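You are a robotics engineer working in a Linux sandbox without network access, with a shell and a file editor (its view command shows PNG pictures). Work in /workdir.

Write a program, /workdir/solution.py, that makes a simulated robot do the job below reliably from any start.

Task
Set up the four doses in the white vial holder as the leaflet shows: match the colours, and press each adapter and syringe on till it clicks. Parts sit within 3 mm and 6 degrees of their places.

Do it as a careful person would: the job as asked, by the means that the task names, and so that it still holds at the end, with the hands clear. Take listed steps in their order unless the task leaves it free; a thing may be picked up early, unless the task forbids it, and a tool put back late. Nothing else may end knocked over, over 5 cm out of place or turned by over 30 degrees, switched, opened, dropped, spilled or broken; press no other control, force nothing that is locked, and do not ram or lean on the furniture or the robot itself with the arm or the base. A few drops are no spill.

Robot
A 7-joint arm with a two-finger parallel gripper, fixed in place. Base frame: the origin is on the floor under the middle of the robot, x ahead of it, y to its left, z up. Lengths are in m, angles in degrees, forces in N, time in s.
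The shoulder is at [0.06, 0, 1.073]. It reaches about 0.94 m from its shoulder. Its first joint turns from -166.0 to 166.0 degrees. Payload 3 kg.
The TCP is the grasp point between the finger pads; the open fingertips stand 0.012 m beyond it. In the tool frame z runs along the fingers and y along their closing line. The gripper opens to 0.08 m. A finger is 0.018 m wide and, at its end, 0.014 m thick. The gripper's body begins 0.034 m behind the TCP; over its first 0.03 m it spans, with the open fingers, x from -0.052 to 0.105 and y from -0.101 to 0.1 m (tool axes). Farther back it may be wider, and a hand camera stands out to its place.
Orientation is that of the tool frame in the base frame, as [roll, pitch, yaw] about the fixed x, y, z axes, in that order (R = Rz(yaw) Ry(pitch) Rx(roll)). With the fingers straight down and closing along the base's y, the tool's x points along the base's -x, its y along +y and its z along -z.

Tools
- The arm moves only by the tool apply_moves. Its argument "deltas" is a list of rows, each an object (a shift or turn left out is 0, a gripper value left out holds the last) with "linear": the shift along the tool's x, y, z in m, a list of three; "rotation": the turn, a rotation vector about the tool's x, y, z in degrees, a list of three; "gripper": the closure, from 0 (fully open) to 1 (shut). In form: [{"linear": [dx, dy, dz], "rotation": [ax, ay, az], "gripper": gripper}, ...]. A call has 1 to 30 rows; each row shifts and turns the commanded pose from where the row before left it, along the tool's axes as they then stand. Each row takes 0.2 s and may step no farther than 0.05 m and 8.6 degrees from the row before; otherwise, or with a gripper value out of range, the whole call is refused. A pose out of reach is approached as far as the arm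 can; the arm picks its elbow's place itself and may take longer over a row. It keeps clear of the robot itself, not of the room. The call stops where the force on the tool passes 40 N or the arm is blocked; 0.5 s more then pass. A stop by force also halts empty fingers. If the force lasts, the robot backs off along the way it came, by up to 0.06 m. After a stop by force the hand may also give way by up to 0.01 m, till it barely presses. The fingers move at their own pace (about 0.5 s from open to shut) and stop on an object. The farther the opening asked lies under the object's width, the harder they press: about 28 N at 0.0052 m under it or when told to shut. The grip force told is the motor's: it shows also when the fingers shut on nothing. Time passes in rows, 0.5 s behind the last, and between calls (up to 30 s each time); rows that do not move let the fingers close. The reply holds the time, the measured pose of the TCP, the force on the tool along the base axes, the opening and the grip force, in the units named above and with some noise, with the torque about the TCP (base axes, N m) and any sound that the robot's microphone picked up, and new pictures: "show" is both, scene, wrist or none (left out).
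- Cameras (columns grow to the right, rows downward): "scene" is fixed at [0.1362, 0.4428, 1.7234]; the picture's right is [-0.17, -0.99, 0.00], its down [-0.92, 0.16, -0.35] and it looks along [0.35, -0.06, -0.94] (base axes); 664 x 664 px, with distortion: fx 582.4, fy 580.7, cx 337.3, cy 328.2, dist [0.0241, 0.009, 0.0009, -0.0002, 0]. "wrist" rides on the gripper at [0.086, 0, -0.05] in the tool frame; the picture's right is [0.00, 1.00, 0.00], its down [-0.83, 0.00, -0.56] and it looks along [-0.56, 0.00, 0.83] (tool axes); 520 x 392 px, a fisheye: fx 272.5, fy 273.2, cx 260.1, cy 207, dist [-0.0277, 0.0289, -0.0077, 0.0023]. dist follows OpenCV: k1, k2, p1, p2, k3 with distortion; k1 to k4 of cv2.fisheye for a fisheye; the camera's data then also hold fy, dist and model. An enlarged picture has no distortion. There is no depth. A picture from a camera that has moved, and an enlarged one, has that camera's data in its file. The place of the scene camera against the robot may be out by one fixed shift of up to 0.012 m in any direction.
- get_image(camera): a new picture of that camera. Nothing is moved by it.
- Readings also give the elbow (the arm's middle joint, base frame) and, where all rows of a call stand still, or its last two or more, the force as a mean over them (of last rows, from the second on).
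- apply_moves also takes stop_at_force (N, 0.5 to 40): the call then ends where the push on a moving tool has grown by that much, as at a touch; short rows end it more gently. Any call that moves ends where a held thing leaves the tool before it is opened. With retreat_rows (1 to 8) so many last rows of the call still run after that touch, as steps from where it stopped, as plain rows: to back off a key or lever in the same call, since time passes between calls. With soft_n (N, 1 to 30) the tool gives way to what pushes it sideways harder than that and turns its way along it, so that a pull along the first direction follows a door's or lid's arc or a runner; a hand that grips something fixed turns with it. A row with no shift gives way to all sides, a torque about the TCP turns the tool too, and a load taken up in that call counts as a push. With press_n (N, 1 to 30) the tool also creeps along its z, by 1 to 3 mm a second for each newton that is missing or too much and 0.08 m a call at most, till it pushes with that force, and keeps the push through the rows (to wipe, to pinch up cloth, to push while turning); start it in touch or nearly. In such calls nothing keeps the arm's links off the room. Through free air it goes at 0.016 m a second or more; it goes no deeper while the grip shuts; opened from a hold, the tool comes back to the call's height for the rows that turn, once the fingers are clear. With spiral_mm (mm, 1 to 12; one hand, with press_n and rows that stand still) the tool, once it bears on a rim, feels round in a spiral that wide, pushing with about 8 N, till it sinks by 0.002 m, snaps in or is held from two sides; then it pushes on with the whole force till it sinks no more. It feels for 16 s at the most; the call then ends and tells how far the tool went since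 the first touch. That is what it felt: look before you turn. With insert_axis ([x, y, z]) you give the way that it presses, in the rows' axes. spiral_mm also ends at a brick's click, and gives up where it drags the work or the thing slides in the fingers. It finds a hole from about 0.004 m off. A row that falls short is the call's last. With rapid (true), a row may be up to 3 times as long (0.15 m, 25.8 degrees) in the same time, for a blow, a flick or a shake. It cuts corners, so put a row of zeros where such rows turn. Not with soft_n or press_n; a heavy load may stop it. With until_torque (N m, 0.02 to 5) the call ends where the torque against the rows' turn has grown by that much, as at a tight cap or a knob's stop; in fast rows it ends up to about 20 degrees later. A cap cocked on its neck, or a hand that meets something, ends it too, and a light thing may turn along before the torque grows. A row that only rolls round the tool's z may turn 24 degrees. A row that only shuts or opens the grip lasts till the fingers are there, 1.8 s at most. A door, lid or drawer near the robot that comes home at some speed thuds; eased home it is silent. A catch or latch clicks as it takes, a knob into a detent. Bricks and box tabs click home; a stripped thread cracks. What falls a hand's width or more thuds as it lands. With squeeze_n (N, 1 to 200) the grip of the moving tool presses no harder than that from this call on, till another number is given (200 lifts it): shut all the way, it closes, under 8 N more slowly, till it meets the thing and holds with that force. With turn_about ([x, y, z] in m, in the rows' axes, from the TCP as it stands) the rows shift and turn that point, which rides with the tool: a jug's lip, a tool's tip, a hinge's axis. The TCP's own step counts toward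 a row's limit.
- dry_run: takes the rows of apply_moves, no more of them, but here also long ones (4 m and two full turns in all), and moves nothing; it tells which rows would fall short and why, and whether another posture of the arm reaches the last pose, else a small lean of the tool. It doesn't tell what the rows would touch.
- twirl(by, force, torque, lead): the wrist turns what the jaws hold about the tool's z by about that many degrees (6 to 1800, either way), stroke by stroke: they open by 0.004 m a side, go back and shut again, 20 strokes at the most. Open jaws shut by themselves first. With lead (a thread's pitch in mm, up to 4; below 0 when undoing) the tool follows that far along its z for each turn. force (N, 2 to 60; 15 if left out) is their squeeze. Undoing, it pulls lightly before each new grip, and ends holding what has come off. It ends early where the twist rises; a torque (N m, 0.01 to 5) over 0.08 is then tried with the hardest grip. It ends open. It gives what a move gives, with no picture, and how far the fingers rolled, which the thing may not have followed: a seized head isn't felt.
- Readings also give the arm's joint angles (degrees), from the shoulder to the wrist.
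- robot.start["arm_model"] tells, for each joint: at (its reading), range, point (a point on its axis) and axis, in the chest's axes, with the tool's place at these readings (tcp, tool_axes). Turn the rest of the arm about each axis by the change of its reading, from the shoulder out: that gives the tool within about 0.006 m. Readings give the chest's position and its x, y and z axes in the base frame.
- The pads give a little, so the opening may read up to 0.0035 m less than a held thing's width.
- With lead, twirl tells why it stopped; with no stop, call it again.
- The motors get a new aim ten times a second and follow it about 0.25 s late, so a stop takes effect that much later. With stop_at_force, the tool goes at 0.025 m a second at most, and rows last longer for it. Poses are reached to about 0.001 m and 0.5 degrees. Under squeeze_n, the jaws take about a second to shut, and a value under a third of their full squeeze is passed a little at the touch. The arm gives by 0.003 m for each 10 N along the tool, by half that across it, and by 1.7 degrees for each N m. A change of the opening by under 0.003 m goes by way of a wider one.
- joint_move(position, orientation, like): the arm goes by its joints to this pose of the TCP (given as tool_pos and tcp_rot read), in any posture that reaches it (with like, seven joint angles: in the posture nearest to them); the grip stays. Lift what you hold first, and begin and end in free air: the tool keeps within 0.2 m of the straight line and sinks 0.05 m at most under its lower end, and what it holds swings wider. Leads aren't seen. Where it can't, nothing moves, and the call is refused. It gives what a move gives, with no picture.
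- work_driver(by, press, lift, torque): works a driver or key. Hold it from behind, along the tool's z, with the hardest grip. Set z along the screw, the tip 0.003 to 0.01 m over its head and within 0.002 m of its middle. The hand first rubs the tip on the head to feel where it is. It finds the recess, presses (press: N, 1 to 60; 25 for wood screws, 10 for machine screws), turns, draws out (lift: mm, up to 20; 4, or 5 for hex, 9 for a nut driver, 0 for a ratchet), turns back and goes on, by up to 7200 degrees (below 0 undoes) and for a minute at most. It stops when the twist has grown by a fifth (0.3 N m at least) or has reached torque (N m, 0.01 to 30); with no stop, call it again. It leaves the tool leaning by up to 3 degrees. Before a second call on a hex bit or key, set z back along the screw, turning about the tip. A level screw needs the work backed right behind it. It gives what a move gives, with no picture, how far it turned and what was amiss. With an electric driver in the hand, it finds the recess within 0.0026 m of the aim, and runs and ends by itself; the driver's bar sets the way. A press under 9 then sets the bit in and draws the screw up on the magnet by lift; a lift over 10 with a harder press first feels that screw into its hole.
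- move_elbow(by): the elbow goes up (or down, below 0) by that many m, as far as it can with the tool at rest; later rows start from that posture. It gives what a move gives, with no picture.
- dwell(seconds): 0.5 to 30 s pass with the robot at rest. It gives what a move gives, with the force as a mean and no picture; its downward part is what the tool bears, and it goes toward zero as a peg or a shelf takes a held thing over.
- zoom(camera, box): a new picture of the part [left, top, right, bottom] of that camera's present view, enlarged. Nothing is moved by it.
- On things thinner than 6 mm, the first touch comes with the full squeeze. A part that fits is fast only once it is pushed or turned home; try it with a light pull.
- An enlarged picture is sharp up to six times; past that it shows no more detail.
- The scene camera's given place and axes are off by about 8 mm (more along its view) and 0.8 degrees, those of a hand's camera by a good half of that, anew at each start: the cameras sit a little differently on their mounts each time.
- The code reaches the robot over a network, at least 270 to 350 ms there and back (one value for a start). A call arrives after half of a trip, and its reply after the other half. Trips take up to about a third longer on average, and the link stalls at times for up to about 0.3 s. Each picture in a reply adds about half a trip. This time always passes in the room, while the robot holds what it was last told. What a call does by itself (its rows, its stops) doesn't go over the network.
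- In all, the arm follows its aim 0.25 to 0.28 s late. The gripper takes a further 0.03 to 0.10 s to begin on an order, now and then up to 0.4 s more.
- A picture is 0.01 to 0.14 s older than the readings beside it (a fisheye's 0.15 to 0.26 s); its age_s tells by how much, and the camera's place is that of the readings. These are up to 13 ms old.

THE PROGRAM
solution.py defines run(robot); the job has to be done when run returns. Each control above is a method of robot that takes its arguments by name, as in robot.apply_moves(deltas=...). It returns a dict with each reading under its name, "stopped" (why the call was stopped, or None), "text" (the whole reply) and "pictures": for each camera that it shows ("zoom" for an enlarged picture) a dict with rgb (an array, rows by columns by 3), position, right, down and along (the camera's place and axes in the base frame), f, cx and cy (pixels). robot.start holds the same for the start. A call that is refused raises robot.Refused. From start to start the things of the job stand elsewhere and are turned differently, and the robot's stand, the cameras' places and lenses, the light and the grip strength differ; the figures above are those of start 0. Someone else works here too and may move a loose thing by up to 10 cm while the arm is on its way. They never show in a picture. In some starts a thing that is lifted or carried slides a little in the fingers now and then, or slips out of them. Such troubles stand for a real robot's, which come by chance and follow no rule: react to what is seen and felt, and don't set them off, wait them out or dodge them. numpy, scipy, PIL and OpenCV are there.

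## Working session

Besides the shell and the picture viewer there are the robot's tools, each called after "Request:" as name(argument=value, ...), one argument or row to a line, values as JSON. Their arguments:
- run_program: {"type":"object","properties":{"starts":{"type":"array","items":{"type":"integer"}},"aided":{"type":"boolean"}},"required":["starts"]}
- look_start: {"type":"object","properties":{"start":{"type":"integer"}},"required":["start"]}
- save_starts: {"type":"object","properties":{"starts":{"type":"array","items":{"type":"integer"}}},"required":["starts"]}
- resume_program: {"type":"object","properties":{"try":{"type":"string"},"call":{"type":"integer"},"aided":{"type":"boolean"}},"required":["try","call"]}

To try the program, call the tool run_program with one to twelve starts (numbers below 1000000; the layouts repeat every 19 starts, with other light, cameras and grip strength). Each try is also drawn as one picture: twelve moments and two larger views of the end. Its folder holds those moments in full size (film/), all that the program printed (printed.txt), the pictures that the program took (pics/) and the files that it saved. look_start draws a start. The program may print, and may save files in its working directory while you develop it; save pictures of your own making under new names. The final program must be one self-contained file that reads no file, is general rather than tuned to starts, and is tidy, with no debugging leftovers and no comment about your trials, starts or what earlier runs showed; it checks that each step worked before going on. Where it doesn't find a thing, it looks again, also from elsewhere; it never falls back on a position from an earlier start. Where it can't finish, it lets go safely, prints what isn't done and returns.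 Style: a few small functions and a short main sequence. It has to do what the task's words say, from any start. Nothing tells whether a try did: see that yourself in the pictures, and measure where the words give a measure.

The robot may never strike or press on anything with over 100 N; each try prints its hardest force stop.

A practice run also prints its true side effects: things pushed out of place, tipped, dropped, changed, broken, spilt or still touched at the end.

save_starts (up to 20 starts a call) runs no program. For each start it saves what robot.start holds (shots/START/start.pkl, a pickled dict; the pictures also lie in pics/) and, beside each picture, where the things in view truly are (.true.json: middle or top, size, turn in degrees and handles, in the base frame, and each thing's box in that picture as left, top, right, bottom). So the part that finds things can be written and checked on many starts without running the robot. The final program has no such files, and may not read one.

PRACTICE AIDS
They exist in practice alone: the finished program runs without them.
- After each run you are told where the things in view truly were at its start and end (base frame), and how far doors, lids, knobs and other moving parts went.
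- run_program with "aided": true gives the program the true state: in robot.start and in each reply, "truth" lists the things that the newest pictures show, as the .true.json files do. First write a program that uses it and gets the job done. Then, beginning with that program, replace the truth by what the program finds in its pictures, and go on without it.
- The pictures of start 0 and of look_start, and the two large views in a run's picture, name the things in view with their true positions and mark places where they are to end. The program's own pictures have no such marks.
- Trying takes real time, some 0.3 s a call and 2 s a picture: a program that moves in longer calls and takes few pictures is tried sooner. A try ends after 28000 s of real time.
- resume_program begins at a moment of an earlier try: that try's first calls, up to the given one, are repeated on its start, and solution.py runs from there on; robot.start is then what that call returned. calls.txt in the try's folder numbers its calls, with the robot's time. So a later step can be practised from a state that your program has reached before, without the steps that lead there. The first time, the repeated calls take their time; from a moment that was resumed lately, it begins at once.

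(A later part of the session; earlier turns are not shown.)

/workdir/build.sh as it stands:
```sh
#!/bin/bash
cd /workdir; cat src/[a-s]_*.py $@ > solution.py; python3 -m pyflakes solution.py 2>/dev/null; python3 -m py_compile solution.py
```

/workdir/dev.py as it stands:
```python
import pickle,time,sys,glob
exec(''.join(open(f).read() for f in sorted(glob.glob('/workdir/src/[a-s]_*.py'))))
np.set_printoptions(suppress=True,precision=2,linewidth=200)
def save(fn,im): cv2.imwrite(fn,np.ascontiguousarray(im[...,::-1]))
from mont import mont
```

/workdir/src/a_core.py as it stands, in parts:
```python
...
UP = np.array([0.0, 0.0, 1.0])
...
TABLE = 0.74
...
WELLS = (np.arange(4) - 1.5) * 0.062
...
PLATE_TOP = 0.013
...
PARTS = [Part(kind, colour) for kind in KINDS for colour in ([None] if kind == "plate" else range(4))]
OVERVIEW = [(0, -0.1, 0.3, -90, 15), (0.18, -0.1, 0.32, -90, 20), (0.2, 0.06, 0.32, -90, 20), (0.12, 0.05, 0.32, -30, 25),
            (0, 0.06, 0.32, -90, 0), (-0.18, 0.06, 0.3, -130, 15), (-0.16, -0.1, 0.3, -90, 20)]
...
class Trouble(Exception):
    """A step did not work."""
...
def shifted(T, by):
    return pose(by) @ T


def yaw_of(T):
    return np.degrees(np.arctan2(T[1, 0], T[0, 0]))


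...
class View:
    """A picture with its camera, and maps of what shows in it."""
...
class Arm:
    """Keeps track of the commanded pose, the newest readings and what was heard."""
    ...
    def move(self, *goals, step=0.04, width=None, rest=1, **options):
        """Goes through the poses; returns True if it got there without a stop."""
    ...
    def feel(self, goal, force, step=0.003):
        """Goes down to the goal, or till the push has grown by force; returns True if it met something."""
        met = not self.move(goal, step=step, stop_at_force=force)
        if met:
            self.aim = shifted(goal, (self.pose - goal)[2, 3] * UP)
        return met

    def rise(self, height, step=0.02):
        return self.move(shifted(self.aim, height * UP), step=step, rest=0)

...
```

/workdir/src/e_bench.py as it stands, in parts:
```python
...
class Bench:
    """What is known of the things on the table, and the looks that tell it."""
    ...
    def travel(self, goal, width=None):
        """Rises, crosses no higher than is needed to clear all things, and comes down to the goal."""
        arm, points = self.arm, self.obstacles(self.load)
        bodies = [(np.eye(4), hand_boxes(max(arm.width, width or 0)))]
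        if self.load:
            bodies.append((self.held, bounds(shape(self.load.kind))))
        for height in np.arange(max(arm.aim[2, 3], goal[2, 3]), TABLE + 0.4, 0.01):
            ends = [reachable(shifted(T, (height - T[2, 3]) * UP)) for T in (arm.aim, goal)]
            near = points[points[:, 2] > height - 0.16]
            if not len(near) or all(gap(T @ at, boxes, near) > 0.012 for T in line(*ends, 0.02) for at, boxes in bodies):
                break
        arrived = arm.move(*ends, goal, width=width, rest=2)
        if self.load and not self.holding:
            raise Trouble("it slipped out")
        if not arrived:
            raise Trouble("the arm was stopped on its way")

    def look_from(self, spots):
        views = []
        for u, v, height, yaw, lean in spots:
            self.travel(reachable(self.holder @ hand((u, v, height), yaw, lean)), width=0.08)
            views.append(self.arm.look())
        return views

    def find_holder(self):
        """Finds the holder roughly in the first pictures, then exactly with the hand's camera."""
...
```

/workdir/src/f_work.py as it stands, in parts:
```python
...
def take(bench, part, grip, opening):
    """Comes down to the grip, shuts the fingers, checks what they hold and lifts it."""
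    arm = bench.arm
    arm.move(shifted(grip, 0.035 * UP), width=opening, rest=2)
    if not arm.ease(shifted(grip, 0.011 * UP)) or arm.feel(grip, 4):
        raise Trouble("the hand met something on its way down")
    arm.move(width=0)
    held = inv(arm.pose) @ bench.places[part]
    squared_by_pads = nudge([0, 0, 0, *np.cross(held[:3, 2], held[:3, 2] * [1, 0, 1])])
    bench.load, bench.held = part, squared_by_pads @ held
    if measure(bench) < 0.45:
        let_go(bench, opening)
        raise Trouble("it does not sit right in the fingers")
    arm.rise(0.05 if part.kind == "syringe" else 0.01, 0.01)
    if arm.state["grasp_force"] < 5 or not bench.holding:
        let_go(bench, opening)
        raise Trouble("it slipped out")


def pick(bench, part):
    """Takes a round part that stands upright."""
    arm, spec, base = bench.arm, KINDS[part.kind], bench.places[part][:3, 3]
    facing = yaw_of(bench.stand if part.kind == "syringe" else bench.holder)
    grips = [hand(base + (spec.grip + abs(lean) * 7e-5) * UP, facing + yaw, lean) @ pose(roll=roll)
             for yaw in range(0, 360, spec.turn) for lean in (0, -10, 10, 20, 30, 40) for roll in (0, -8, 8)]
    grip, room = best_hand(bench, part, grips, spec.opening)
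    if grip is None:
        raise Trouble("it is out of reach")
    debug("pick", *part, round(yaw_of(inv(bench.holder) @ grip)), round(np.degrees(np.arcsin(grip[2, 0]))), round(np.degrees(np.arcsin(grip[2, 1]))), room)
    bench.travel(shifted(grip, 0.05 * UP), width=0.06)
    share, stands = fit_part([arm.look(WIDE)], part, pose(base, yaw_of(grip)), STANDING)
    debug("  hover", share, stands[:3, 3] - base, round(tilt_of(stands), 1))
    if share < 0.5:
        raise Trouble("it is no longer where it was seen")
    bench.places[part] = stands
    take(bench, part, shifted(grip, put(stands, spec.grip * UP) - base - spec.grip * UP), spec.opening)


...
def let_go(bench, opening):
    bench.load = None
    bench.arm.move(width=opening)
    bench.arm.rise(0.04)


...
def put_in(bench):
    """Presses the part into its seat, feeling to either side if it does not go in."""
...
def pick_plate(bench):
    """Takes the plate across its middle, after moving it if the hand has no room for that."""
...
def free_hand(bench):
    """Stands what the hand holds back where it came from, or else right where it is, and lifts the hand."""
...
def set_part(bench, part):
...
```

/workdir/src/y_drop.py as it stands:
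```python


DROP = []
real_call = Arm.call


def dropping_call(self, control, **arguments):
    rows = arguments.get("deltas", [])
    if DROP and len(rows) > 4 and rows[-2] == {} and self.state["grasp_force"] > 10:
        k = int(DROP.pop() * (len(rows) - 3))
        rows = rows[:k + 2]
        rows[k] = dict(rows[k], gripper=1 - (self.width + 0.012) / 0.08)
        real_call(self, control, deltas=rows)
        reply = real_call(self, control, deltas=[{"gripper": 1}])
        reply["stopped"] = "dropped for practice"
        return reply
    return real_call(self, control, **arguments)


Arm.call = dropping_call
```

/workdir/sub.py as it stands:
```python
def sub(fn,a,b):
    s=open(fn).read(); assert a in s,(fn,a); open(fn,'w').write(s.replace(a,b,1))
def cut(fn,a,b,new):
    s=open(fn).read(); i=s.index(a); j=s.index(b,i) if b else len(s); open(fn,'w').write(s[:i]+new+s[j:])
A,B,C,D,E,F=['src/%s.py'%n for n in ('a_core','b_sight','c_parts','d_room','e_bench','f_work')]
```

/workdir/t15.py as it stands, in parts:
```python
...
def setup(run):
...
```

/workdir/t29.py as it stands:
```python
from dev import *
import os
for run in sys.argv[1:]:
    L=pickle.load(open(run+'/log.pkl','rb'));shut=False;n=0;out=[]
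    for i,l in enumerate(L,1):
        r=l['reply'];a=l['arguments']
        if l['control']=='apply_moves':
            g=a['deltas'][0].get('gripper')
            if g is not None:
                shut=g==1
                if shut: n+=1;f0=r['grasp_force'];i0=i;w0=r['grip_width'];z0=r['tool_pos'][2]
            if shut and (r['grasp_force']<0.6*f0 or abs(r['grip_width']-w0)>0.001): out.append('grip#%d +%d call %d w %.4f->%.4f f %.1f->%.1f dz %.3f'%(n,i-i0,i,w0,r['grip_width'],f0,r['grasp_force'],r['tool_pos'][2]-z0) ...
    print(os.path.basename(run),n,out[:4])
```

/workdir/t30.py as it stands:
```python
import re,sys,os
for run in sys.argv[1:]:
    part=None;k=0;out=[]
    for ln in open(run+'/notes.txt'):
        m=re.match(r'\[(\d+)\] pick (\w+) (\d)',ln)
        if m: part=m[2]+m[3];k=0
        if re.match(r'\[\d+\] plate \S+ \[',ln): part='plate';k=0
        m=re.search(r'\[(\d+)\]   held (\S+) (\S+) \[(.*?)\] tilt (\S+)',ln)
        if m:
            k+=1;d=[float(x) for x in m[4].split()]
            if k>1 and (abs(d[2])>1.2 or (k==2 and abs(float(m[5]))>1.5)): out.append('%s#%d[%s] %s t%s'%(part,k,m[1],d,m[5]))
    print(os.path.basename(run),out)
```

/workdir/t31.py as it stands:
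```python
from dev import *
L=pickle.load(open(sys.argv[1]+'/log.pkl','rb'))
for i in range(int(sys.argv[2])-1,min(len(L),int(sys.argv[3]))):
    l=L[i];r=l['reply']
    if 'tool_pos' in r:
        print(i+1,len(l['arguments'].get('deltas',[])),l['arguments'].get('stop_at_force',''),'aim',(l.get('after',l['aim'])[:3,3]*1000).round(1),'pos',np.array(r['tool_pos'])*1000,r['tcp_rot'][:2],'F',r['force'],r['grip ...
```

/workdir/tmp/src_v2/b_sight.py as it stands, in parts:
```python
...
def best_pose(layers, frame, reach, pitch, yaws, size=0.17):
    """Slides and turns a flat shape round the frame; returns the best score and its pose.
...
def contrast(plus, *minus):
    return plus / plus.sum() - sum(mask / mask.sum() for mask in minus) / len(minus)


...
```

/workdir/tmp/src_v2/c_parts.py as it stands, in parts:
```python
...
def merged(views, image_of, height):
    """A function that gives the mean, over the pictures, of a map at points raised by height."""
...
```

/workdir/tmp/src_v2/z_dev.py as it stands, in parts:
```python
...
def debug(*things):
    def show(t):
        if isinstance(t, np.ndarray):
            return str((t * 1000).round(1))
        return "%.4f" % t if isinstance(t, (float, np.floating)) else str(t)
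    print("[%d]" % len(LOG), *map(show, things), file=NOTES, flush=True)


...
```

View /workdir/tmp/m.png

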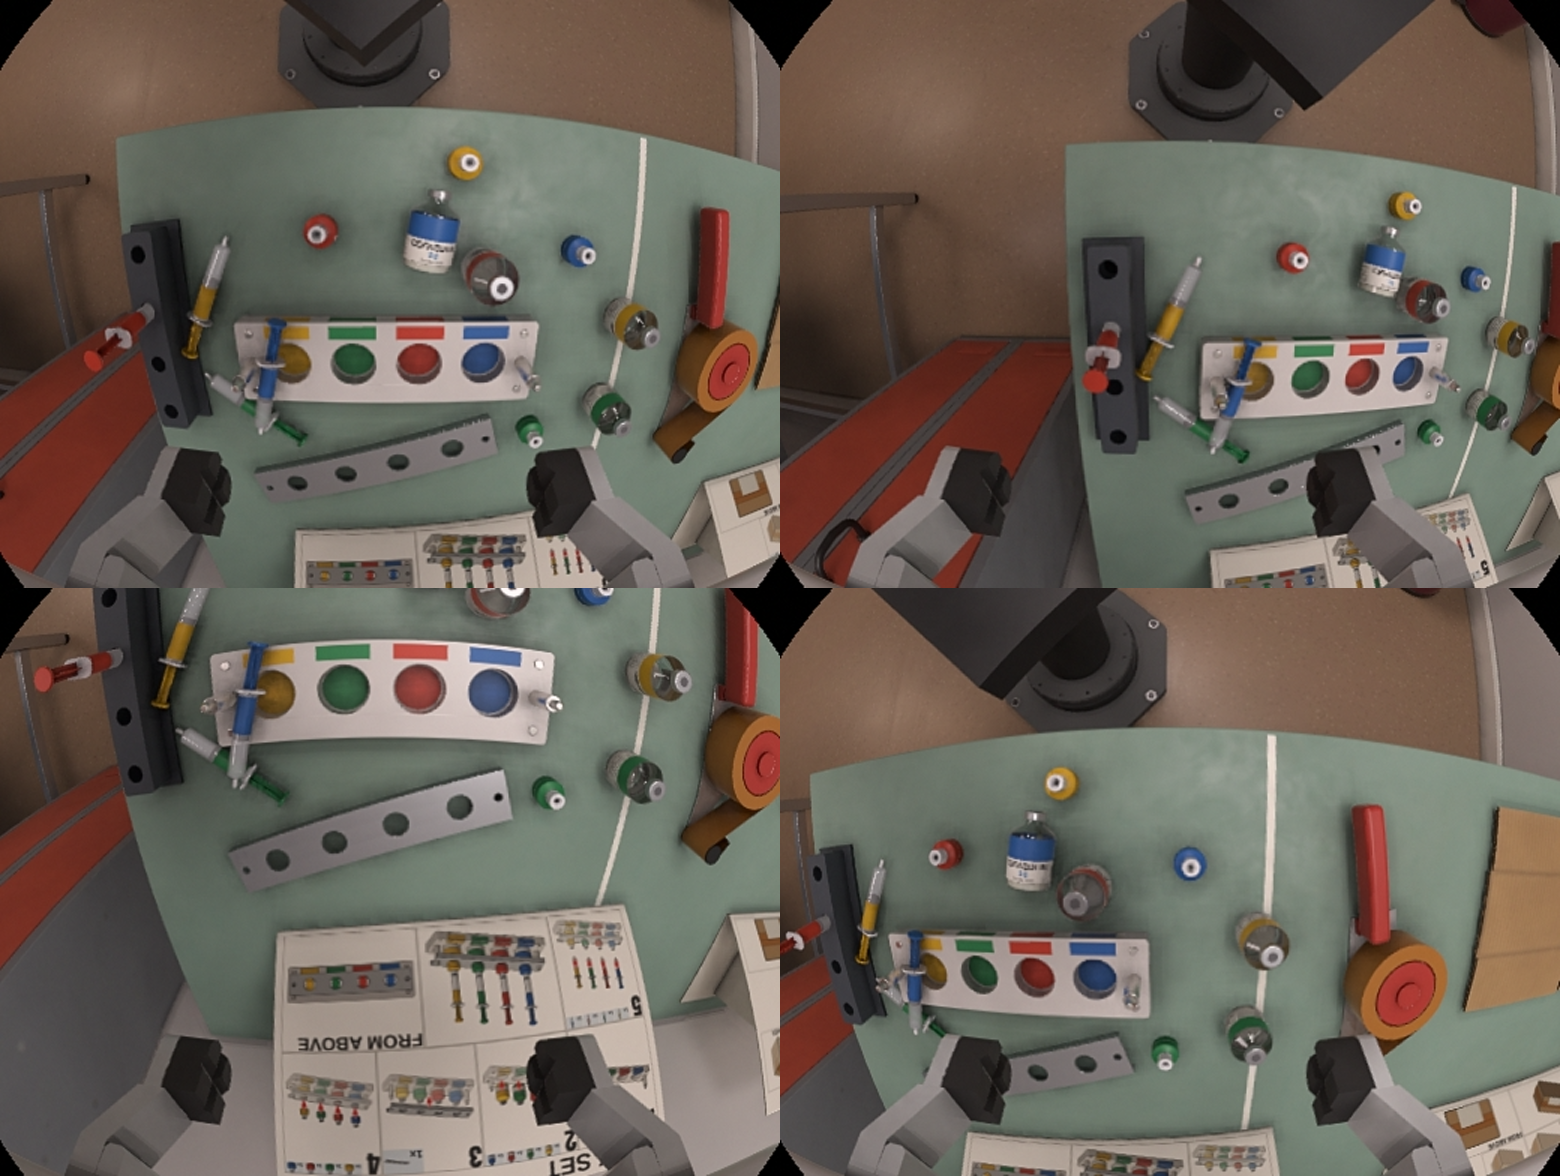

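```bash
cd /workdir; cat > e3.py <<'E'
from sub import *
sub(F,'''for lean in (0, -10, 10, 20, 30, 40) for roll in (0, -8, 8)]''','''for lean in (0, -10, 10, 20, 30, 40)
             for roll in ((0, -8, 8) if part.kind == "adapter" else (0,))]''')
sub(A,'''    def rise(self, height, step=0.02):
        return self.move(shifted(self.aim, height * UP), step=step, rest=0)''','''    def rise(self, height, step=0.02, rest=0):
        return self.move(shifted(self.aim, height * UP), step=step, rest=rest)''')
sub(F,'''    arm.rise(0.05 if part.kind == "syringe" else 0.01, 0.01)
    if arm.state["grasp_force"] < 5 or not bench.holding:
        let_go(bench, opening)
        raise Trouble("it slipped out")
''','''    lift = 0.05 if part.kind == "syringe" else 0.01
    arm.rise(lift, 0.01, rest=3)
    debug("  weight", arm.state["mean force"])
    if arm.state["grasp_force"] < 5 or not bench.holding:
        let_go(bench, opening)
        raise Trouble("it slipped out")
    if arm.state["mean force"][2] < -4:
        arm.feel(shifted(arm.aim, -lift * UP), 8)
        let_go(bench, opening)
        raise Trouble("something came up with it")
''')
sub(E,'arm.move(*ends, goal, width=width, rest=2)','arm.move(*ends, goal, step=0.02 if self.load else 0.04, width=width, rest=2)')
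E
python e3.py
cat > t35.py <<'E'
from t15 import *
def sharp(view):
    im=cv2.GaussianBlur(view.rgb,(0,0),0.8)
    g=np.sqrt((cv2.Sobel(im,-1,1,0)**2+cv2.Sobel(im,-1,0,1)**2).sum(2))
    return g/(g+0.25)
def weights(u,v):
    hole=np.min([np.hypot(u-well,v) for well in WELLS],0)-0.0125
    rim=np.maximum(np.abs(u)-0.141,np.abs(v)-0.0255)
    on_h=np.abs(hole)<0.0016;on_r=np.abs(rim)<0.0016;plain=(hole>0.004)&(rim<-0.004)
    return (contrast(on_h,plain)+contrast(on_r,plain))/2
def survey(run,a):
    L,lens,H=setup(run);P=[l for l in L[a:] if l['control']=='get_image'][:7]
    V=[View(l['reply']['pictures']['wrist'],lens,0.08) for l in P]
    t=[t for l in P for t in l['reply']['truth'] if t['name']=='neck plate'][0]
    return V,H,t
if __name__=='__main__':
  for run,a in(('runs/017_start5',150),('runs/018_start11',132),('runs/019_start14',161),('runs/019_start12',0),('runs/019_start18',108)):
    V,H,t=survey(run,a);print(run,t['centre'],t['yaw'],t['tilt']);S={id(v):sharp(v) for v in V}
    for rest in(0,0.011,0.022,0.033,0.044,0.0525,0.0645,0.075):
        t0=time.time()
        s,T=best_pose([(merged(V,lambda v:S[id(v)],PLATE_TOP),weights)],shifted(H,rest*UP),0.2,0.002,range(-90,90,2))
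        print('  ',rest,'%.2f'%s,T[:3,3]*1000,round(yaw_of(T)),'%.1fs'%(time.time()-t0))
E
python t35.py
```

```text
runs/017_start5 [0.339, 0.445, 0.811] -45.0 0
   0 0.11 [101.49 403.77 740.  ] -43 2.2s
   0.011 0.09 [114.22 402.35 751.  ] -45 2.2s
   0.022 0.10 [503.15 567.77 762.  ] -129 2.2s
   0.033 0.11 [490.42 572.02 773.  ] 25 2.2s
   0.044 0.13 [334.84 450.41 784.  ] -45 2.2s
   0.0525 0.24 [337.67 447.58 792.5 ] -45 2.2s
   0.0645 0.54 [340.5  444.75 804.5 ] -45 2.4s
   0.075 0.25 [340.5  441.92 815.  ] -43 2.3s
runs/018_start11 [0.34, 0.423, 0.779] -41.0 166
   0 0.13 [339.26 419.03 740.  ] -43 2.3s
   0.011 0.15 [339.26 419.03 751.  ] -43 2.3s
   0.022 0.16 [339.26 421.86 762.  ] -43 2.3s
   0.033 0.13 [342.07 427.52 773.  ] -45 2.2s
   0.044 0.13 [342.07 427.52 784.  ] -45 2.2s
   0.0525 0.11 [108.63 473.68 792.5 ] -45 2.3s
   0.0645 0.13 [110.04 475.09 804.5 ] -45 2.2s
   0.075 0.11 [112.86 475.1  815.  ] -45 2.2s
runs/019_start14 [0.423, 0.507, 0.799] -45.0 0
   0 0.11 [170.9  475.25 740.  ] -45 2.2s
   0.011 0.11 [450.92 475.33 751.  ] -45 2.2s
   0.022 0.14 [415.55 513.51 762.  ] -45 2.3s
   0.033 0.20 [419.79 509.27 773.  ] -45 2.1s
   0.044 0.37 [424.04 507.85 784.  ] -45 2.1s
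   0.0525 0.47 [422.62 506.44 792.5 ] -45 2.4s
   0.0645 0.25 [424.04 505.02 804.5 ] -45 2.4s
   0.075 0.15 [428.28 500.78 815.  ] -45 2.1s
runs/019_start12 [0.461, 0.671, 0.746] -58.0 0
   0 0.54 [459.73 669.49 740.  ] -57 2.2s
   0.011 0.32 [456.9  666.66 751.  ] -57 2.2s
   0.022 0.14 [456.9 661.  762. ] -57 2.2s
   0.033 0.10 [540.32 617.13 773.  ] -113 2.2s
   0.044 0.10 [442.76 683.63 784.  ] 37 2.2s
   0.0525 0.12 [488.03 714.73 792.5 ] 35 2.4s
   0.0645 0.12 [ 70.79 580.52 804.5 ] -45 2.3s
   0.075 0.13 [ 73.62 580.52 815.  ] -45 2.2s
runs/019_start18 [0.491, 0.564, 0.746] -57.0 0
   0 0.53 [490.38 562.86 740.  ] -57 2.1s
   0.011 0.33 [488.97 558.61 751.  ] -57 2.2s
   0.022 0.14 [490.38 554.37 762.  ] -57 2.2s
   0.033 0.11 [575.24 526.11 773.  ] 21 2.1s
   0.044 0.09 [126.96 451.01 784.  ] -45 2.3s
   0.0525 0.10 [136.87 441.11 792.5 ] -45 2.1s
   0.0645 0.12 [107.16 473.63 804.5 ] -45 2.1s
   0.075 0.12 [108.57 475.05 815.  ] -45 2.1s
```

```bash
cd /workdir; cat > src/y_exp.py <<'E'


def run(robot):
    bench = Bench(Arm(robot))
    bench.find_holder()
    rng = np.random.default_rng(int(bench.holder[0, 3] * 1e6))
    for part in PARTS[:4]:
        set_part(bench, part)
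    plain_carry = globals()["carry"]
    count = [0]

    def carry(*arguments):
        count[0] += 1
        if count[0] > 1 or rng.uniform() < 0.8 or arguments[1][2, 3] < TABLE + 0.06:
            DROP.append(rng.uniform(0.1, 0.9))
            debug("DROP", count[0], DROP[0])
        return plain_carry(*arguments)
    globals()["carry"] = carry
    try:
        pick_plate(bench)
        put_in(bench)
    except Trouble as trouble:
        debug("TROUBLE", trouble)
        free_hand(bench)
    bench.look_from(OVERVIEW)
E
./build.sh src/y_drop.py src/y_exp.py src/z_dev.py; python -c "import solution"
```

```text
(no output)
```

Request:
run_program(
  starts=[0,1,3,6,8,10,13,15],
  aided=true,
)

```text
start 0: the program ran to its end; ended at 316 s after 145 calls; force stops 0; side effects: none; picture: runs/021_start0/film.png
truly, at the start (base frame, m): neck plate middle [0.534, 0.578, 0.746], turned -44.0 degrees; blue band vial middle [0.343, 0.455, 0.775], turned -144.0 degrees; red band vial middle [0.198, 0.53, 0.775], turned -67.0 degrees; green band vial middle [0.389, 0.726, 0.775], turned -62.0 degrees; yellow band vial middle [0.278, 0.63, 0.775], turned -23.0 degrees; blue vial adapter middle [0.355, 0.345, 0.757], turned -53.0 degrees; blue band syringe middle [0.682, 0.402, 0.811], turned -51.0 degrees; red vial adapter middle [0.306, 0.529, 0.757], turned 39.0 degrees; red band syringe middle [0.597, 0.332, 0.811], turned -51.0 degrees; green vial adapter middle [0.43, 0.264, 0.757], turned 114.0 degrees; green band syringe middle [0.64, 0.367, 0.811], turned -51.0 degrees; yellow vial adapter middle [0.502, 0.145, 0.757], turned 25.0 degrees; yellow band syringe middle [0.551, 0.297, 0.811], turned -51.0 degrees
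truly, at the end (base frame, m): neck plate middle [0.533, 0.578, 0.746], turned -43.0 degrees; blue band vial middle [0.392, 0.538, 0.781], turned -144.0 degrees; red band vial middle [0.435, 0.494, 0.781], turned -133.0 degrees; green band vial middle [0.479, 0.45, 0.781], turned -67.0 degrees; yellow band vial middle [0.523, 0.407, 0.781], turned -34.0 degrees; blue vial adapter middle [0.355, 0.345, 0.757], turned -53.0 degrees; blue band syringe middle [0.682, 0.402, 0.811], turned -51.0 degrees; red vial adapter middle [0.306, 0.529, 0.757], turned 39.0 degrees; red band syringe middle [0.597, 0.332, 0.811], turned -51.0 degrees; green vial adapter middle [0.43, 0.264, 0.757], turned 114.0 degrees; green band syringe middle [0.64, 0.367, 0.811], turned -51.0 degrees; yellow vial adapter middle [0.502, 0.145, 0.757], turned 25.0 degrees; yellow band syringe middle [0.551, 0.297, 0.811], turned -51.0 degrees; red tape gun middle [0.168, 0.732, 0.769], turned 55.0 degrees
truly, parts that move: left spill locker door turns from 0 (shut) to 105 (open) degrees: 0 at the start, 0 to 0 on the way, 0 at the end; brown ward carton right bottom flap turns from 90 (shut) to 0 (open) degrees: -0 at the start, -0 to -0 on the way, -0 at the end; brown ward carton right wall turns from 90 (shut) to 0 (open) degrees: 2 at the start, 2 to 2 on the way, 2 at the end; brown ward carton right top flap turns from 90 (shut) to 0 (open) degrees: -0 at the start, -0 to -0 on the way, -0 at the end
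vial 1 it is no longer where it was seen

start 1: the program ran to its end; ended at 267 s after 129 calls; force stops 0; side effects: none; picture: runs/021_start1/film.png
truly, at the start (base frame, m): neck plate middle [0.441, 0.655, 0.746], turned -41.0 degrees; blue band vial middle [0.117, 0.679, 0.775], turned 132.0 degrees; red band vial middle [0.328, 0.469, 0.775], turned -81.0 degrees; green band vial middle [0.263, 0.776, 0.775], turned 166.0 degrees; yellow band vial middle [0.191, 0.716, 0.775], turned -128.0 degrees; blue vial adapter middle [0.338, 0.359, 0.757], turned -32.0 degrees; blue band syringe middle [0.553, 0.492, 0.811], turned -47.0 degrees; red vial adapter middle [0.265, 0.566, 0.757], turned 99.0 degrees; red band syringe middle [0.473, 0.415, 0.811], turned -47.0 degrees; green vial adapter middle [0.23, 0.614, 0.757], turned -27.0 degrees; green band syringe middle [0.514, 0.453, 0.811], turned -47.0 degrees; yellow vial adapter middle [0.18, 0.507, 0.757], turned 91.0 degrees; yellow band syringe middle [0.431, 0.376, 0.811], turned -47.0 degrees
truly, at the end (base frame, m): neck plate middle [0.387, 0.648, 0.746], turned -46.0 degrees; blue band vial middle [0.286, 0.644, 0.781], turned 136.0 degrees; red band vial middle [0.33, 0.599, 0.781], turned -71.0 degrees; green band vial middle [0.373, 0.556, 0.781], turned 165.0 degrees; yellow band vial middle [0.417, 0.512, 0.781], turned 103.0 degrees; blue vial adapter middle [0.338, 0.359, 0.757], turned -32.0 degrees; blue band syringe middle [0.553, 0.492, 0.811], turned -47.0 degrees; red vial adapter middle [0.265, 0.566, 0.757], turned 99.0 degrees; red band syringe middle [0.473, 0.415, 0.811], turned -47.0 degrees; green vial adapter middle [0.23, 0.614, 0.757],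 turned -27.0 degrees; green band syringe middle [0.514, 0.453, 0.811], turned -47.0 degrees; yellow vial adapter middle [0.18, 0.507, 0.757], turned 91.0 degrees; yellow band syringe middle [0.431, 0.376, 0.811], turned -47.0 degrees; red tape gun middle [0.062, 0.838, 0.769], turned 55.0 degrees
truly, parts that move: left spill locker door turns from 0 (shut) to 105 (open) degrees: 0 at the start, 0 to 0 on the way, 0 at the end; brown ward carton right wall turns from 90 (shut) to 0 (open) degrees: 2 at the start, 2 to 2 on the way, 2 at the end; brown ward carton right bottom flap turns from 90 (shut) to 0 (open) degrees: -0 at the start, -0 to -0 on the way, -0 at the end

start 3: the program ran to its end; ended at 256 s after 128 calls; force stops 0; side effects: none; picture: runs/021_start3/film.png
truly, at the start (base frame, m): neck plate middle [0.46, 0.521, 0.746], turned -28.0 degrees; blue band vial middle [0.294, 0.405, 0.775], turned 176.0 degrees; red band vial middle [0.144, 0.425, 0.775], turned -141.0 degrees; green band vial middle [0.221, 0.651, 0.775], turned 131.0 degrees; yellow band vial middle [0.146, 0.584, 0.775], turned 109.0 degrees; blue vial adapter middle [0.215, 0.465, 0.757], turned -80.0 degrees; blue band syringe middle [0.56, 0.322, 0.811], turned -45.0 degrees; red vial adapter middle [0.291, 0.26, 0.757], turned 121.0 degrees; red band syringe middle [0.483, 0.243, 0.811], turned -45.0 degrees; green vial adapter middle [0.303, 0.614, 0.757], turned 120.0 degrees; green band syringe middle [0.522, 0.283, 0.811], turned -45.0 degrees; yellow vial adapter middle [0.173, 0.354, 0.757], turned 31.0 degrees; yellow band syringe middle [0.441, 0.203, 0.811], turned -45.0 degrees; syringe stand middle [0.501, 0.263, 0.76],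 turned -45.0 degrees
truly, at the end (base frame, m): neck plate middle [0.46, 0.522, 0.746], turned -28.0 degrees; blue band vial middle [0.285, 0.502, 0.781], turned 174.0 degrees; red band vial middle [0.329, 0.459, 0.781], turned -141.0 degrees; green band vial middle [0.373, 0.415, 0.781], turned 132.0 degrees; yellow band vial middle [0.417, 0.371, 0.781], turned 119.0 degrees; blue vial adapter middle [0.215, 0.465, 0.757], turned -80.0 degrees; blue band syringe middle [0.56, 0.322, 0.811], turned -45.0 degrees; red vial adapter middle [0.291, 0.26, 0.757], turned 121.0 degrees; red band syringe middle [0.483, 0.243, 0.811], turned -45.0 degrees; green vial adapter middle [0.303, 0.614, 0.757], turned 120.0 degrees; green band syringe middle [0.522, 0.283, 0.811], turned -45.0 degrees; yellow vial adapter middle [0.173, 0.354, 0.757], turned 31.0 degrees; yellow band syringe middle [0.441, 0.203, 0.811], turned -45.0 degrees; red tape gun middle [0.062, 0.696, 0.769], turned 55.0 degrees
truly, parts that move: left spill locker door turns from 0 (shut) to 105 (open) degrees: 0 at the start, 0 to 0 on the way, 0 at the end; brown ward carton right top flap turns from 90 (shut) to 0 (open) degrees: -0 at the start, -0 to -0 on the way, -0 at the end; brown ward carton right wall turns from 90 (shut) to 0 (open) degrees: 2 at the start, 2 to 2 on the way, 2 at the end

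start 6: the program ran to its end; ended at 365 s after 174 calls; force stops 0; side effects: none; picture: runs/021_start6/film.png
truly, at the start (base frame, m): neck plate middle [0.526, 0.537, 0.746], turned -43.0 degrees; blue band vial middle [0.253, 0.382, 0.775], turned -90.0 degrees; red band vial middle [0.31, 0.741, 0.775], turned 144.0 degrees; green band vial middle [0.214, 0.608, 0.775], turned -141.0 degrees; yellow band vial middle [0.357, 0.284, 0.775], turned -97.0 degrees; blue vial adapter middle [0.221, 0.53, 0.757], turned -73.0 degrees; blue band syringe middle [0.566, 0.381, 0.811], turned -44.0 degrees; red vial adapter middle [0.312, 0.431, 0.757], turned -29.0 degrees; red band syringe middle [0.49, 0.301, 0.811], turned -44.0 degrees; green vial adapter middle [0.143, 0.529, 0.757], turned -87.0 degrees; green band syringe middle [0.529, 0.341, 0.811], turned -44.0 degrees; yellow vial adapter middle [0.183, 0.455, 0.757], turned 109.0 degrees; yellow band syringe middle [0.45, 0.26, 0.811], turned -44.0 degrees; red tape gun middle [0.097, 0.732, 0.769], turned 55.0 degrees
truly, at the end (base frame, m): neck plate middle [0.365, 0.494, 0.811], turned -44.0 degrees; blue band vial middle [0.321, 0.538, 0.78], turned -9.0 degrees; red band vial middle [0.365, 0.494, 0.78], turned 142.0 degrees; green band vial middle [0.408, 0.45, 0.78], turned -141.0 degrees; yellow band vial middle [0.453, 0.406, 0.781], turned -137.0 degrees; blue vial adapter middle [0.221, 0.53, 0.757], turned -73.0 degrees; blue band syringe middle [0.566, 0.381, 0.811], turned -44.0 degrees; red vial adapter middle [0.312, 0.431, 0.757], turned -29.0 degrees; red band syringe middle [0.49, 0.301, 0.811], turned -44.0 degrees; green vial adapter middle [0.143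, 0.529, 0.757], turned -87.0 degrees; green band syringe middle [0.529, 0.341, 0.811], turned -44.0 degrees; yellow vial adapter middle [0.183, 0.455, 0.757], turned 109.0 degrees; yellow band syringe middle [0.45, 0.26, 0.811], turned -44.0 degrees; red tape gun middle [0.097, 0.732, 0.769], turned 55.0 degrees
truly, parts that move: left spill locker door turns from 0 (shut) to 105 (open) degrees: 0 at the start, 0 to 0 on the way, 0 at the end; brown ward carton right top flap turns from 90 (shut) to 0 (open) degrees: -0 at the start, -0 to -0 on the way, -0 at the end; brown ward carton right wall turns from 90 (shut) to 0 (open) degrees: 2 at the start, 2 to 2 on the way, 2 at the end
vial 0 it slipped out

start 8: the program ran to its end; ended at 259 s after 128 calls; force stops 0; side effects: none; picture: runs/021_start8/film.png
truly, at the start (base frame, m): neck plate middle [0.583, 0.14, 0.746], turned -70.0 degrees; blue band vial middle [0.295, 0.272, 0.775], turned -154.0 degrees; red band vial middle [0.44, 0.319, 0.775], turned -13.0 degrees; green band vial middle [0.387, 0.184, 0.775], turned -40.0 degrees; yellow band vial middle [0.303, 0.138, 0.775], turned -29.0 degrees; blue vial adapter middle [0.361, 0.033, 0.757], turned 13.0 degrees; blue band syringe middle [0.583, -0.166, 0.811], turned -94.0 degrees; red vial adapter middle [0.306, -0.113, 0.757], turned 84.0 degrees; red band syringe middle [0.473, -0.159, 0.811], turned -94.0 degrees; green vial adapter middle [0.361, -0.033, 0.757], turned -39.0 degrees; green band syringe middle [0.529, -0.163, 0.811], turned -94.0 degrees; yellow vial adapter middle [0.278, 0.019, 0.757], turned 24.0 degrees; yellow band syringe middle [0.416, -0.154, 0.811], turned -94.0 degrees; red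 tape gun middle [0.436, 0.449, 0.769], turned 10.0 degrees; dose leaflet middle [0.775, 0.121, 0.873], turned -92.0 degrees
truly, at the end (base frame, m): neck plate middle [0.56, 0.126, 0.746], turned -73.0 degrees; blue band vial middle [0.457, 0.154, 0.781], turned -153.0 degrees; red band vial middle [0.457, 0.092, 0.781], turned -13.0 degrees; green band vial middle [0.457, 0.03, 0.781], turned -39.0 degrees; yellow band vial middle [0.457, -0.032, 0.781], turned 11.0 degrees; blue vial adapter middle [0.361, 0.033, 0.757], turned 13.0 degrees; blue band syringe middle [0.583, -0.166, 0.811], turned -94.0 degrees; red vial adapter middle [0.306, -0.113, 0.757], turned 84.0 degrees; red band syringe middle [0.473, -0.159, 0.811], turned -94.0 degrees; green vial adapter middle [0.361, -0.033, 0.757], turned -39.0 degrees; green band syringe middle [0.529, -0.163, 0.811], turned -94.0 degrees; yellow vial adapter middle [0.278, 0.019, 0.757], turned 24.0 degrees; yellow band syringe middle [0.416, -0.154, 0.811], turned -94.0 degrees; red tape gun middle [0.436, 0.449, 0.769], turned 10.0 degrees
truly, parts that move: left spill locker door turns from 0 (shut) to 105 (open) degrees: 0 at the start, 0 to 0 on the way, 0 at the end; brown ward carton right bottom flap turns from 90 (shut) to 0 (open) degrees: -0 at the start, -0 to -0 on the way, -0 at the end; brown ward carton right wall turns from 90 (shut) to 0 (open) degrees: 2 at the start, 2 to 2 on the way, 2 at the end

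start 10: the program ran to its end; ended at 264 s after 129 calls; force stops 0; side effects: none; picture: runs/021_start10/film.png
truly, at the start (base frame, m): neck plate middle [0.496, 0.609, 0.746], turned 130.0 degrees; blue band vial middle [0.32, 0.321, 0.775], turned 36.0 degrees; red band vial middle [0.124, 0.461, 0.775], turned 136.0 degrees; green band vial middle [0.195, 0.49, 0.775], turned -105.0 degrees; yellow band vial middle [0.158, 0.615, 0.775], turned -44.0 degrees; blue vial adapter middle [0.391, 0.194, 0.757], turned 22.0 degrees; blue band syringe middle [0.575, 0.341, 0.811], turned -53.0 degrees; red vial adapter middle [0.617, 0.393, 0.757], turned -19.0 degrees; red band syringe middle [0.487, 0.274, 0.811], turned -53.0 degrees; green vial adapter middle [0.253, 0.676, 0.757], turned 163.0 degrees; green band syringe middle [0.532, 0.308, 0.811], turned -53.0 degrees; yellow vial adapter middle [0.332, 0.42, 0.757], turned 45.0 degrees; yellow band syringe middle [0.44, 0.24, 0.811], turned -53.0 degrees; syringe stand middle [0.508, 0.291, 0.76], turned -53.0 degrees; dose leaflet middle [0.629, 0.716, 0.873], turned -51.0 degrees
truly, at the end (base frame, m): neck plate middle [0.47, 0.589, 0.746], turned 130.0 degrees; blue band vial middle [0.321, 0.538, 0.781], turned 34.0 degrees; red band vial middle [0.365, 0.494, 0.781], turned 136.0 degrees; green band vial middle [0.409, 0.45, 0.781], turned -105.0 degrees; yellow band vial middle [0.453, 0.407, 0.781], turned 147.0 degrees; blue vial adapter middle [0.391, 0.194, 0.757], turned 22.0 degrees; blue band syringe middle [0.575, 0.341, 0.811], turned -53.0 degrees; red vial adapter middle [0.617, 0.393, 0.757], turned -19.0 degrees; red band syringe middle [0.487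, 0.274, 0.811], turned -53.0 degrees; green vial adapter middle [0.253, 0.676, 0.757], turned 163.0 degrees; green band syringe middle [0.532, 0.308, 0.811], turned -53.0 degrees; yellow vial adapter middle [0.332, 0.42, 0.757], turned 45.0 degrees; yellow band syringe middle [0.44, 0.24, 0.811], turned -53.0 degrees; red tape gun middle [0.097, 0.732, 0.769], turned 55.0 degrees
truly, parts that move: left spill locker door turns from 0 (shut) to 105 (open) degrees: 0 at the start, 0 to 0 on the way, 0 at the end; brown ward carton right bottom flap turns from 90 (shut) to 0 (open) degrees: -0 at the start, -0 to -0 on the way, -0 at the end; brown ward carton right wall turns from 90 (shut) to 0 (open) degrees: 2 at the start, 2 to 2 on the way, 2 at the end

start 13: the program ran to its end; ended at 317 s after 148 calls; force stops 0; side effects: none; picture: runs/021_start13/film.png
truly, at the start (base frame, m): neck plate middle [0.428, 0.452, 0.746], turned -43.0 degrees; blue band vial middle [0.116, 0.476, 0.775], turned 68.0 degrees; red band vial middle [0.073, 0.417, 0.775], turned 145.0 degrees; green band vial middle [0.263, 0.597, 0.775], turned 19.0 degrees; yellow band vial middle [0.188, 0.316, 0.775], turned 132.0 degrees; blue vial adapter middle [0.147, 0.396, 0.757], turned -102.0 degrees; blue band syringe middle [0.56, 0.288, 0.811], turned -39.0 degrees; red vial adapter middle [0.373, 0.242, 0.757], turned -42.0 degrees; red band syringe middle [0.491, 0.201, 0.811], turned -39.0 degrees; green vial adapter middle [0.333, 0.303, 0.757], turned -178.0 degrees; green band syringe middle [0.527, 0.245, 0.811], turned -39.0 degrees; yellow vial adapter middle [0.292, 0.166, 0.757], turned -85.0 degrees; yellow band syringe middle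 [0.455, 0.157, 0.811], turned -39.0 degrees; syringe stand middle [0.507, 0.223, 0.76], turned -39.0 degrees; dose leaflet middle [0.556, 0.558, 0.873], turned -47.0 degrees
truly, at the end (base frame, m): neck plate middle [0.33, 0.383, 0.811], turned -45.0 degrees; blue band vial middle [0.286, 0.431, 0.78], turned 77.0 degrees; red band vial middle [0.33, 0.387, 0.78], turned 146.0 degrees; green band vial middle [0.374, 0.343, 0.78], turned 18.0 degrees; yellow band vial middle [0.417, 0.3, 0.781], turned -20.0 degrees; blue vial adapter middle [0.147, 0.396, 0.757], turned -102.0 degrees; blue band syringe middle [0.56, 0.288, 0.811], turned -39.0 degrees; red vial adapter middle [0.373, 0.242, 0.757], turned -42.0 degrees; red band syringe middle [0.491, 0.201, 0.811], turned -39.0 degrees; green vial adapter middle [0.333, 0.303, 0.757], turned -178.0 degrees; green band syringe middle [0.527, 0.245, 0.811], turned -39.0 degrees; yellow vial adapter middle [0.292, 0.166, 0.757], turned -85.0 degrees; yellow band syringe middle [0.455, 0.157, 0.811], turned -39.0 degrees; red tape gun middle [0.062, 0.626, 0.769], turned 55.0 degrees
truly, parts that move: left spill locker door turns from 0 (shut) to 105 (open) degrees: 0 at the start, 0 to 0 on the way, 0 at the end; brown ward carton right wall turns from 90 (shut) to 0 (open) degrees: 2 at the start, 2 to 2 on the way, 2 at the end; brown ward carton right bottom flap turns from 90 (shut) to 0 (open) degrees: -0 at the start, -0 to -0 on the way, -0 at the end

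start 15: the program ran to its end; ended at 373 s after 175 calls; force stops 1, the hardest at 40 N; side effects: none; picture: runs/021_start15/film.png
truly, at the start (base frame, m): neck plate middle [0.427, 0.424, 0.746], turned -41.0 degrees; blue band vial middle [0.192, 0.454, 0.775], turned 95.0 degrees; red band vial middle [0.085, 0.419, 0.775], turned 150.0 degrees; green band vial middle [0.236, 0.536, 0.775], turned -131.0 degrees; yellow band vial middle [0.191, 0.289, 0.775], turned 28.0 degrees; blue vial adapter middle [0.307, 0.296, 0.757], turned -133.0 degrees; blue band syringe middle [0.523, 0.229, 0.811], turned -50.0 degrees; red vial adapter middle [0.32, 0.239, 0.757], turned 21.0 degrees; red band syringe middle [0.439, 0.157, 0.811], turned -50.0 degrees; green vial adapter middle [0.123, 0.484, 0.757], turned -36.0 degrees; green band syringe middle [0.482, 0.193, 0.811], turned -50.0 degrees; yellow vial adapter middle [0.213, 0.224, 0.757], turned -142.0 degrees; yellow band syringe middle [0.394, 0.121, 0.811], turned -50.0 degrees; syringe stand middle [0.459, 0.175, 0.76], turned -50.0 degrees; dose leaflet middle [0.562, 0.573, 0.873], turned -34.0 degrees
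truly, at the end (base frame, m): neck plate middle [0.277, 0.331, 0.746], turned -44.0 degrees; blue band vial middle [0.285, 0.431, 0.781], turned 162.0 degrees; red band vial middle [0.33, 0.389, 0.781], turned 150.0 degrees; green band vial middle [0.373, 0.344, 0.781], turned -132.0 degrees; yellow band vial middle [0.418, 0.3, 0.781], turned -113.0 degrees; blue vial adapter middle [0.266, 0.264, 0.757], turned -118.0 degrees; blue band syringe middle [0.523, 0.229, 0.811], turned -50.0 degrees; red vial adapter middle [0.156, 0.082, 0.063], turned -15.0 degrees; red band syringe middle [0.439, 0.157, 0.811], turned -50.0 degrees; green vial adapter middle [0.123, 0.484, 0.757], turned -36.0 degrees; green band syringe middle [0.482, 0.193, 0.811], turned -50.0 degrees; yellow vial adapter middle [0.213, 0.224, 0.757], turned -142.0 degrees; yellow band syringe middle [0.394, 0.121, 0.811], turned -50.0 degrees; red tape gun middle [0.062, 0.626, 0.769], turned 55.0 degrees
truly, parts that move: left spill locker door turns from 0 (shut) to 105 (open) degrees: 0 at the start, 0 to 0 on the way, 0 at the end; brown ward carton right bottom flap turns from 90 (shut) to 0 (open) degrees: -0 at the start, -0 to -0 on the way, -0 at the end; brown ward carton right wall turns from 90 (shut) to 0 (open) degrees: 2 at the start, 2 to 2 on the way, 2 at the end; brown ward carton right top flap turns from 90 (shut) to 0 (open) degrees: -0 at the start, -0 to -0 on the way, -0 at the end
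vial 0 it slipped out
```

```bash
cd /workdir; python t29.py runs/021_start{6,15}; python t30.py runs/021_*; for s in 6 15; do grep -v stock runs/021_start$s/notes.txt | sed -n '2,12p' | cut -c1-140; done;  grep -v stock runs/021_start15/notes.txt | tail -14 | cut -c1-140; python t31.py runs/021_start15 155 162; grep -h weight runs/021_*/notes.txt | awk '{print $NF}' | tr -d ']' | sort -n | tr '\n' ' '
```

```text
021_start6 7 ['grip#1 +3 call 35 w 0.0196->0.0001 f 26.5->20.5 dz 0.070', 'grip#1 +4 call 36 w 0.0196->0.0001 f 26.5->20.2 dz 0.111', 'grip#7 +3 call 158 w 0.0507->0.0000 f 26.5->20.7 dz 0.031', 'grip#7 +4 call 159 w 0.0507->0.0000 f 26.5->19.9 dz 0.071']
021_start15 7 ['grip#1 +2 call 34 w 0.0242->0.0244 f 0.2->0.1 dz 0.010', 'grip#7 +3 call 159 w 0.0503->0.0002 f 41.8->30.7 dz 0.031', 'grip#7 +4 call 160 w 0.0503->0.0002 f 41.8->30.7 dz 0.071']
021_start0 []
021_start1 ['vial0#2[36] [-0.8, 0.1, -3.4] t0.6']
021_start10 []
021_start13 []
021_start15 []
021_start3 []
021_start6 []
021_start8 []
[24] pick vial 0 -10 0 0 0.0412
[26]   hover 0.9333 [ 0.8 -0.2  0.5] 0.7000
[33]   held 0.0196 0.9600 [ 1.3  0.7 -0.8] tilt -0.9
[34]   weight [0.03, -0.35, -0.53]
[34]   carry -10 0.0209
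[35] STOP stopped in row 7: the held thing left the tool; the commanded pose is now the measured one
[35] TROUBLE vial 0 it slipped out
[50] pick vial 0 -90 0 0 0.0477
[52]   hover 0.9333 [1.7 0.  0.3] 0.8000
[59]   held 0.0195 0.9900 [ 0.5  1.2 -0.3] tilt -0.8
[60]   weight [0.03, 0.06, -0.48]
[24] pick vial 0 -10 0 0 0.0243
[26]   hover 0.9333 [ 0.7 -0.  -0.1] 1.1000
[32] STOP stopped in row 1: the force on the tool passed its limit at 40 N (the readings are from after the stop); the commanded pose is now
[33]   held 0.0242 0.9900 [0.8 0.2 0.1] tilt -1.1
[34]   weight [-0.28, -0.02, -0.01]
[36] TROUBLE vial 0 it slipped out
[51] pick vial 0 -90 0 0 0.0326
[53]   hover 0.9000 [-0.5  0.9  0.2] 0.5000
[60]   held 0.0188 0.9900 [ 0.5  0.6 -0.2] tilt -0.8
[61]   weight [0.08, -0.09, -0.83]
[61]   carry -20 0.0202
[138]   carry 90 -0.0031
[140]   held 0.0424 0.6400 [-0.  0. -0.] tilt -0.0
[143]   over [-0.2 -2.1]
[145]   held 0.0424 0.6100 [0.  0.1 0.1] tilt -0.1
[145]   pressed [ 0.5 -0.4  0.1] 0.1000 []
[149] plate 0.8315 [329.1 386.  804.5] -44.9615 [-0.1 -1.6  0. ]
[149]   across -0.0065
[157]   held 0.0503 0.9200 [-0.3 -0.2 -0. ] tilt 0.1
[158]   weight [-0.02, -0.11, -1.37]
[158] DROP 2 0.6444
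[158]   carry -180 -0.0076
[159] STOP dropped for practice
[159] HEARD thud
[159] TROUBLE it slipped out
155 5 4 aim [334.7 380.3 815.5] pos [334.3 380.2 815.5] [-179.8, 0.2] F [-0.4, 0.1, -0.4] 0.0656 0.2  
156 1  aim [334.7 380.3 815.5] pos [334.2 380.3 815.3] [179.9, -0.1] F [0.2, 0.7, 0.2] 0.0503 41.8  
158 5  aim [334.7 380.3 825.5] pos [334.1 380.3 825.3] [179.9, -0.1] F [0.3, 0.4, -1.4] 0.0503 42.3  
159 7  aim [356.  359.6 846.3] pos [356.  359.6 846.3] [179.9, -0.2] F [-0.8, -0.4, 0.7] 0.0002 30.7 dropped for practice thud
160 3  aim [356.  359.6 886.3] pos [356.1 358.8 886.5] [179.9, -0.2] F [0.7, -0.2, 0.7] 0.0002 30.7  
161 20  aim [ 280.4  295.  1040. ] pos [ 281.5  296.  1040. ] [-179.8, -15.2] F [0.4, 0.9, -0.2] 0.0795 0.1  
-1.63 -1.56 -1.56 -1.48 -1.45 -1.42 -1.37 -1.3 -1.23 -0.95 -0.9 -0.86 -0.83 -0.73 -0.63 -0.63 -0.61 -0.61 -0.57 -0.57 -0.57 -0.55 -0.53 -0.53 -0.52 -0.48 -0.48 -0.47 -0.47 -0.45 -0.45 -0.44 -0.43 -0.42 -0.41 -0.4 -0.39 -0.36 -0.35 -0.32 -0.31 -0.25 -0.21 -0.01 1.2 
```

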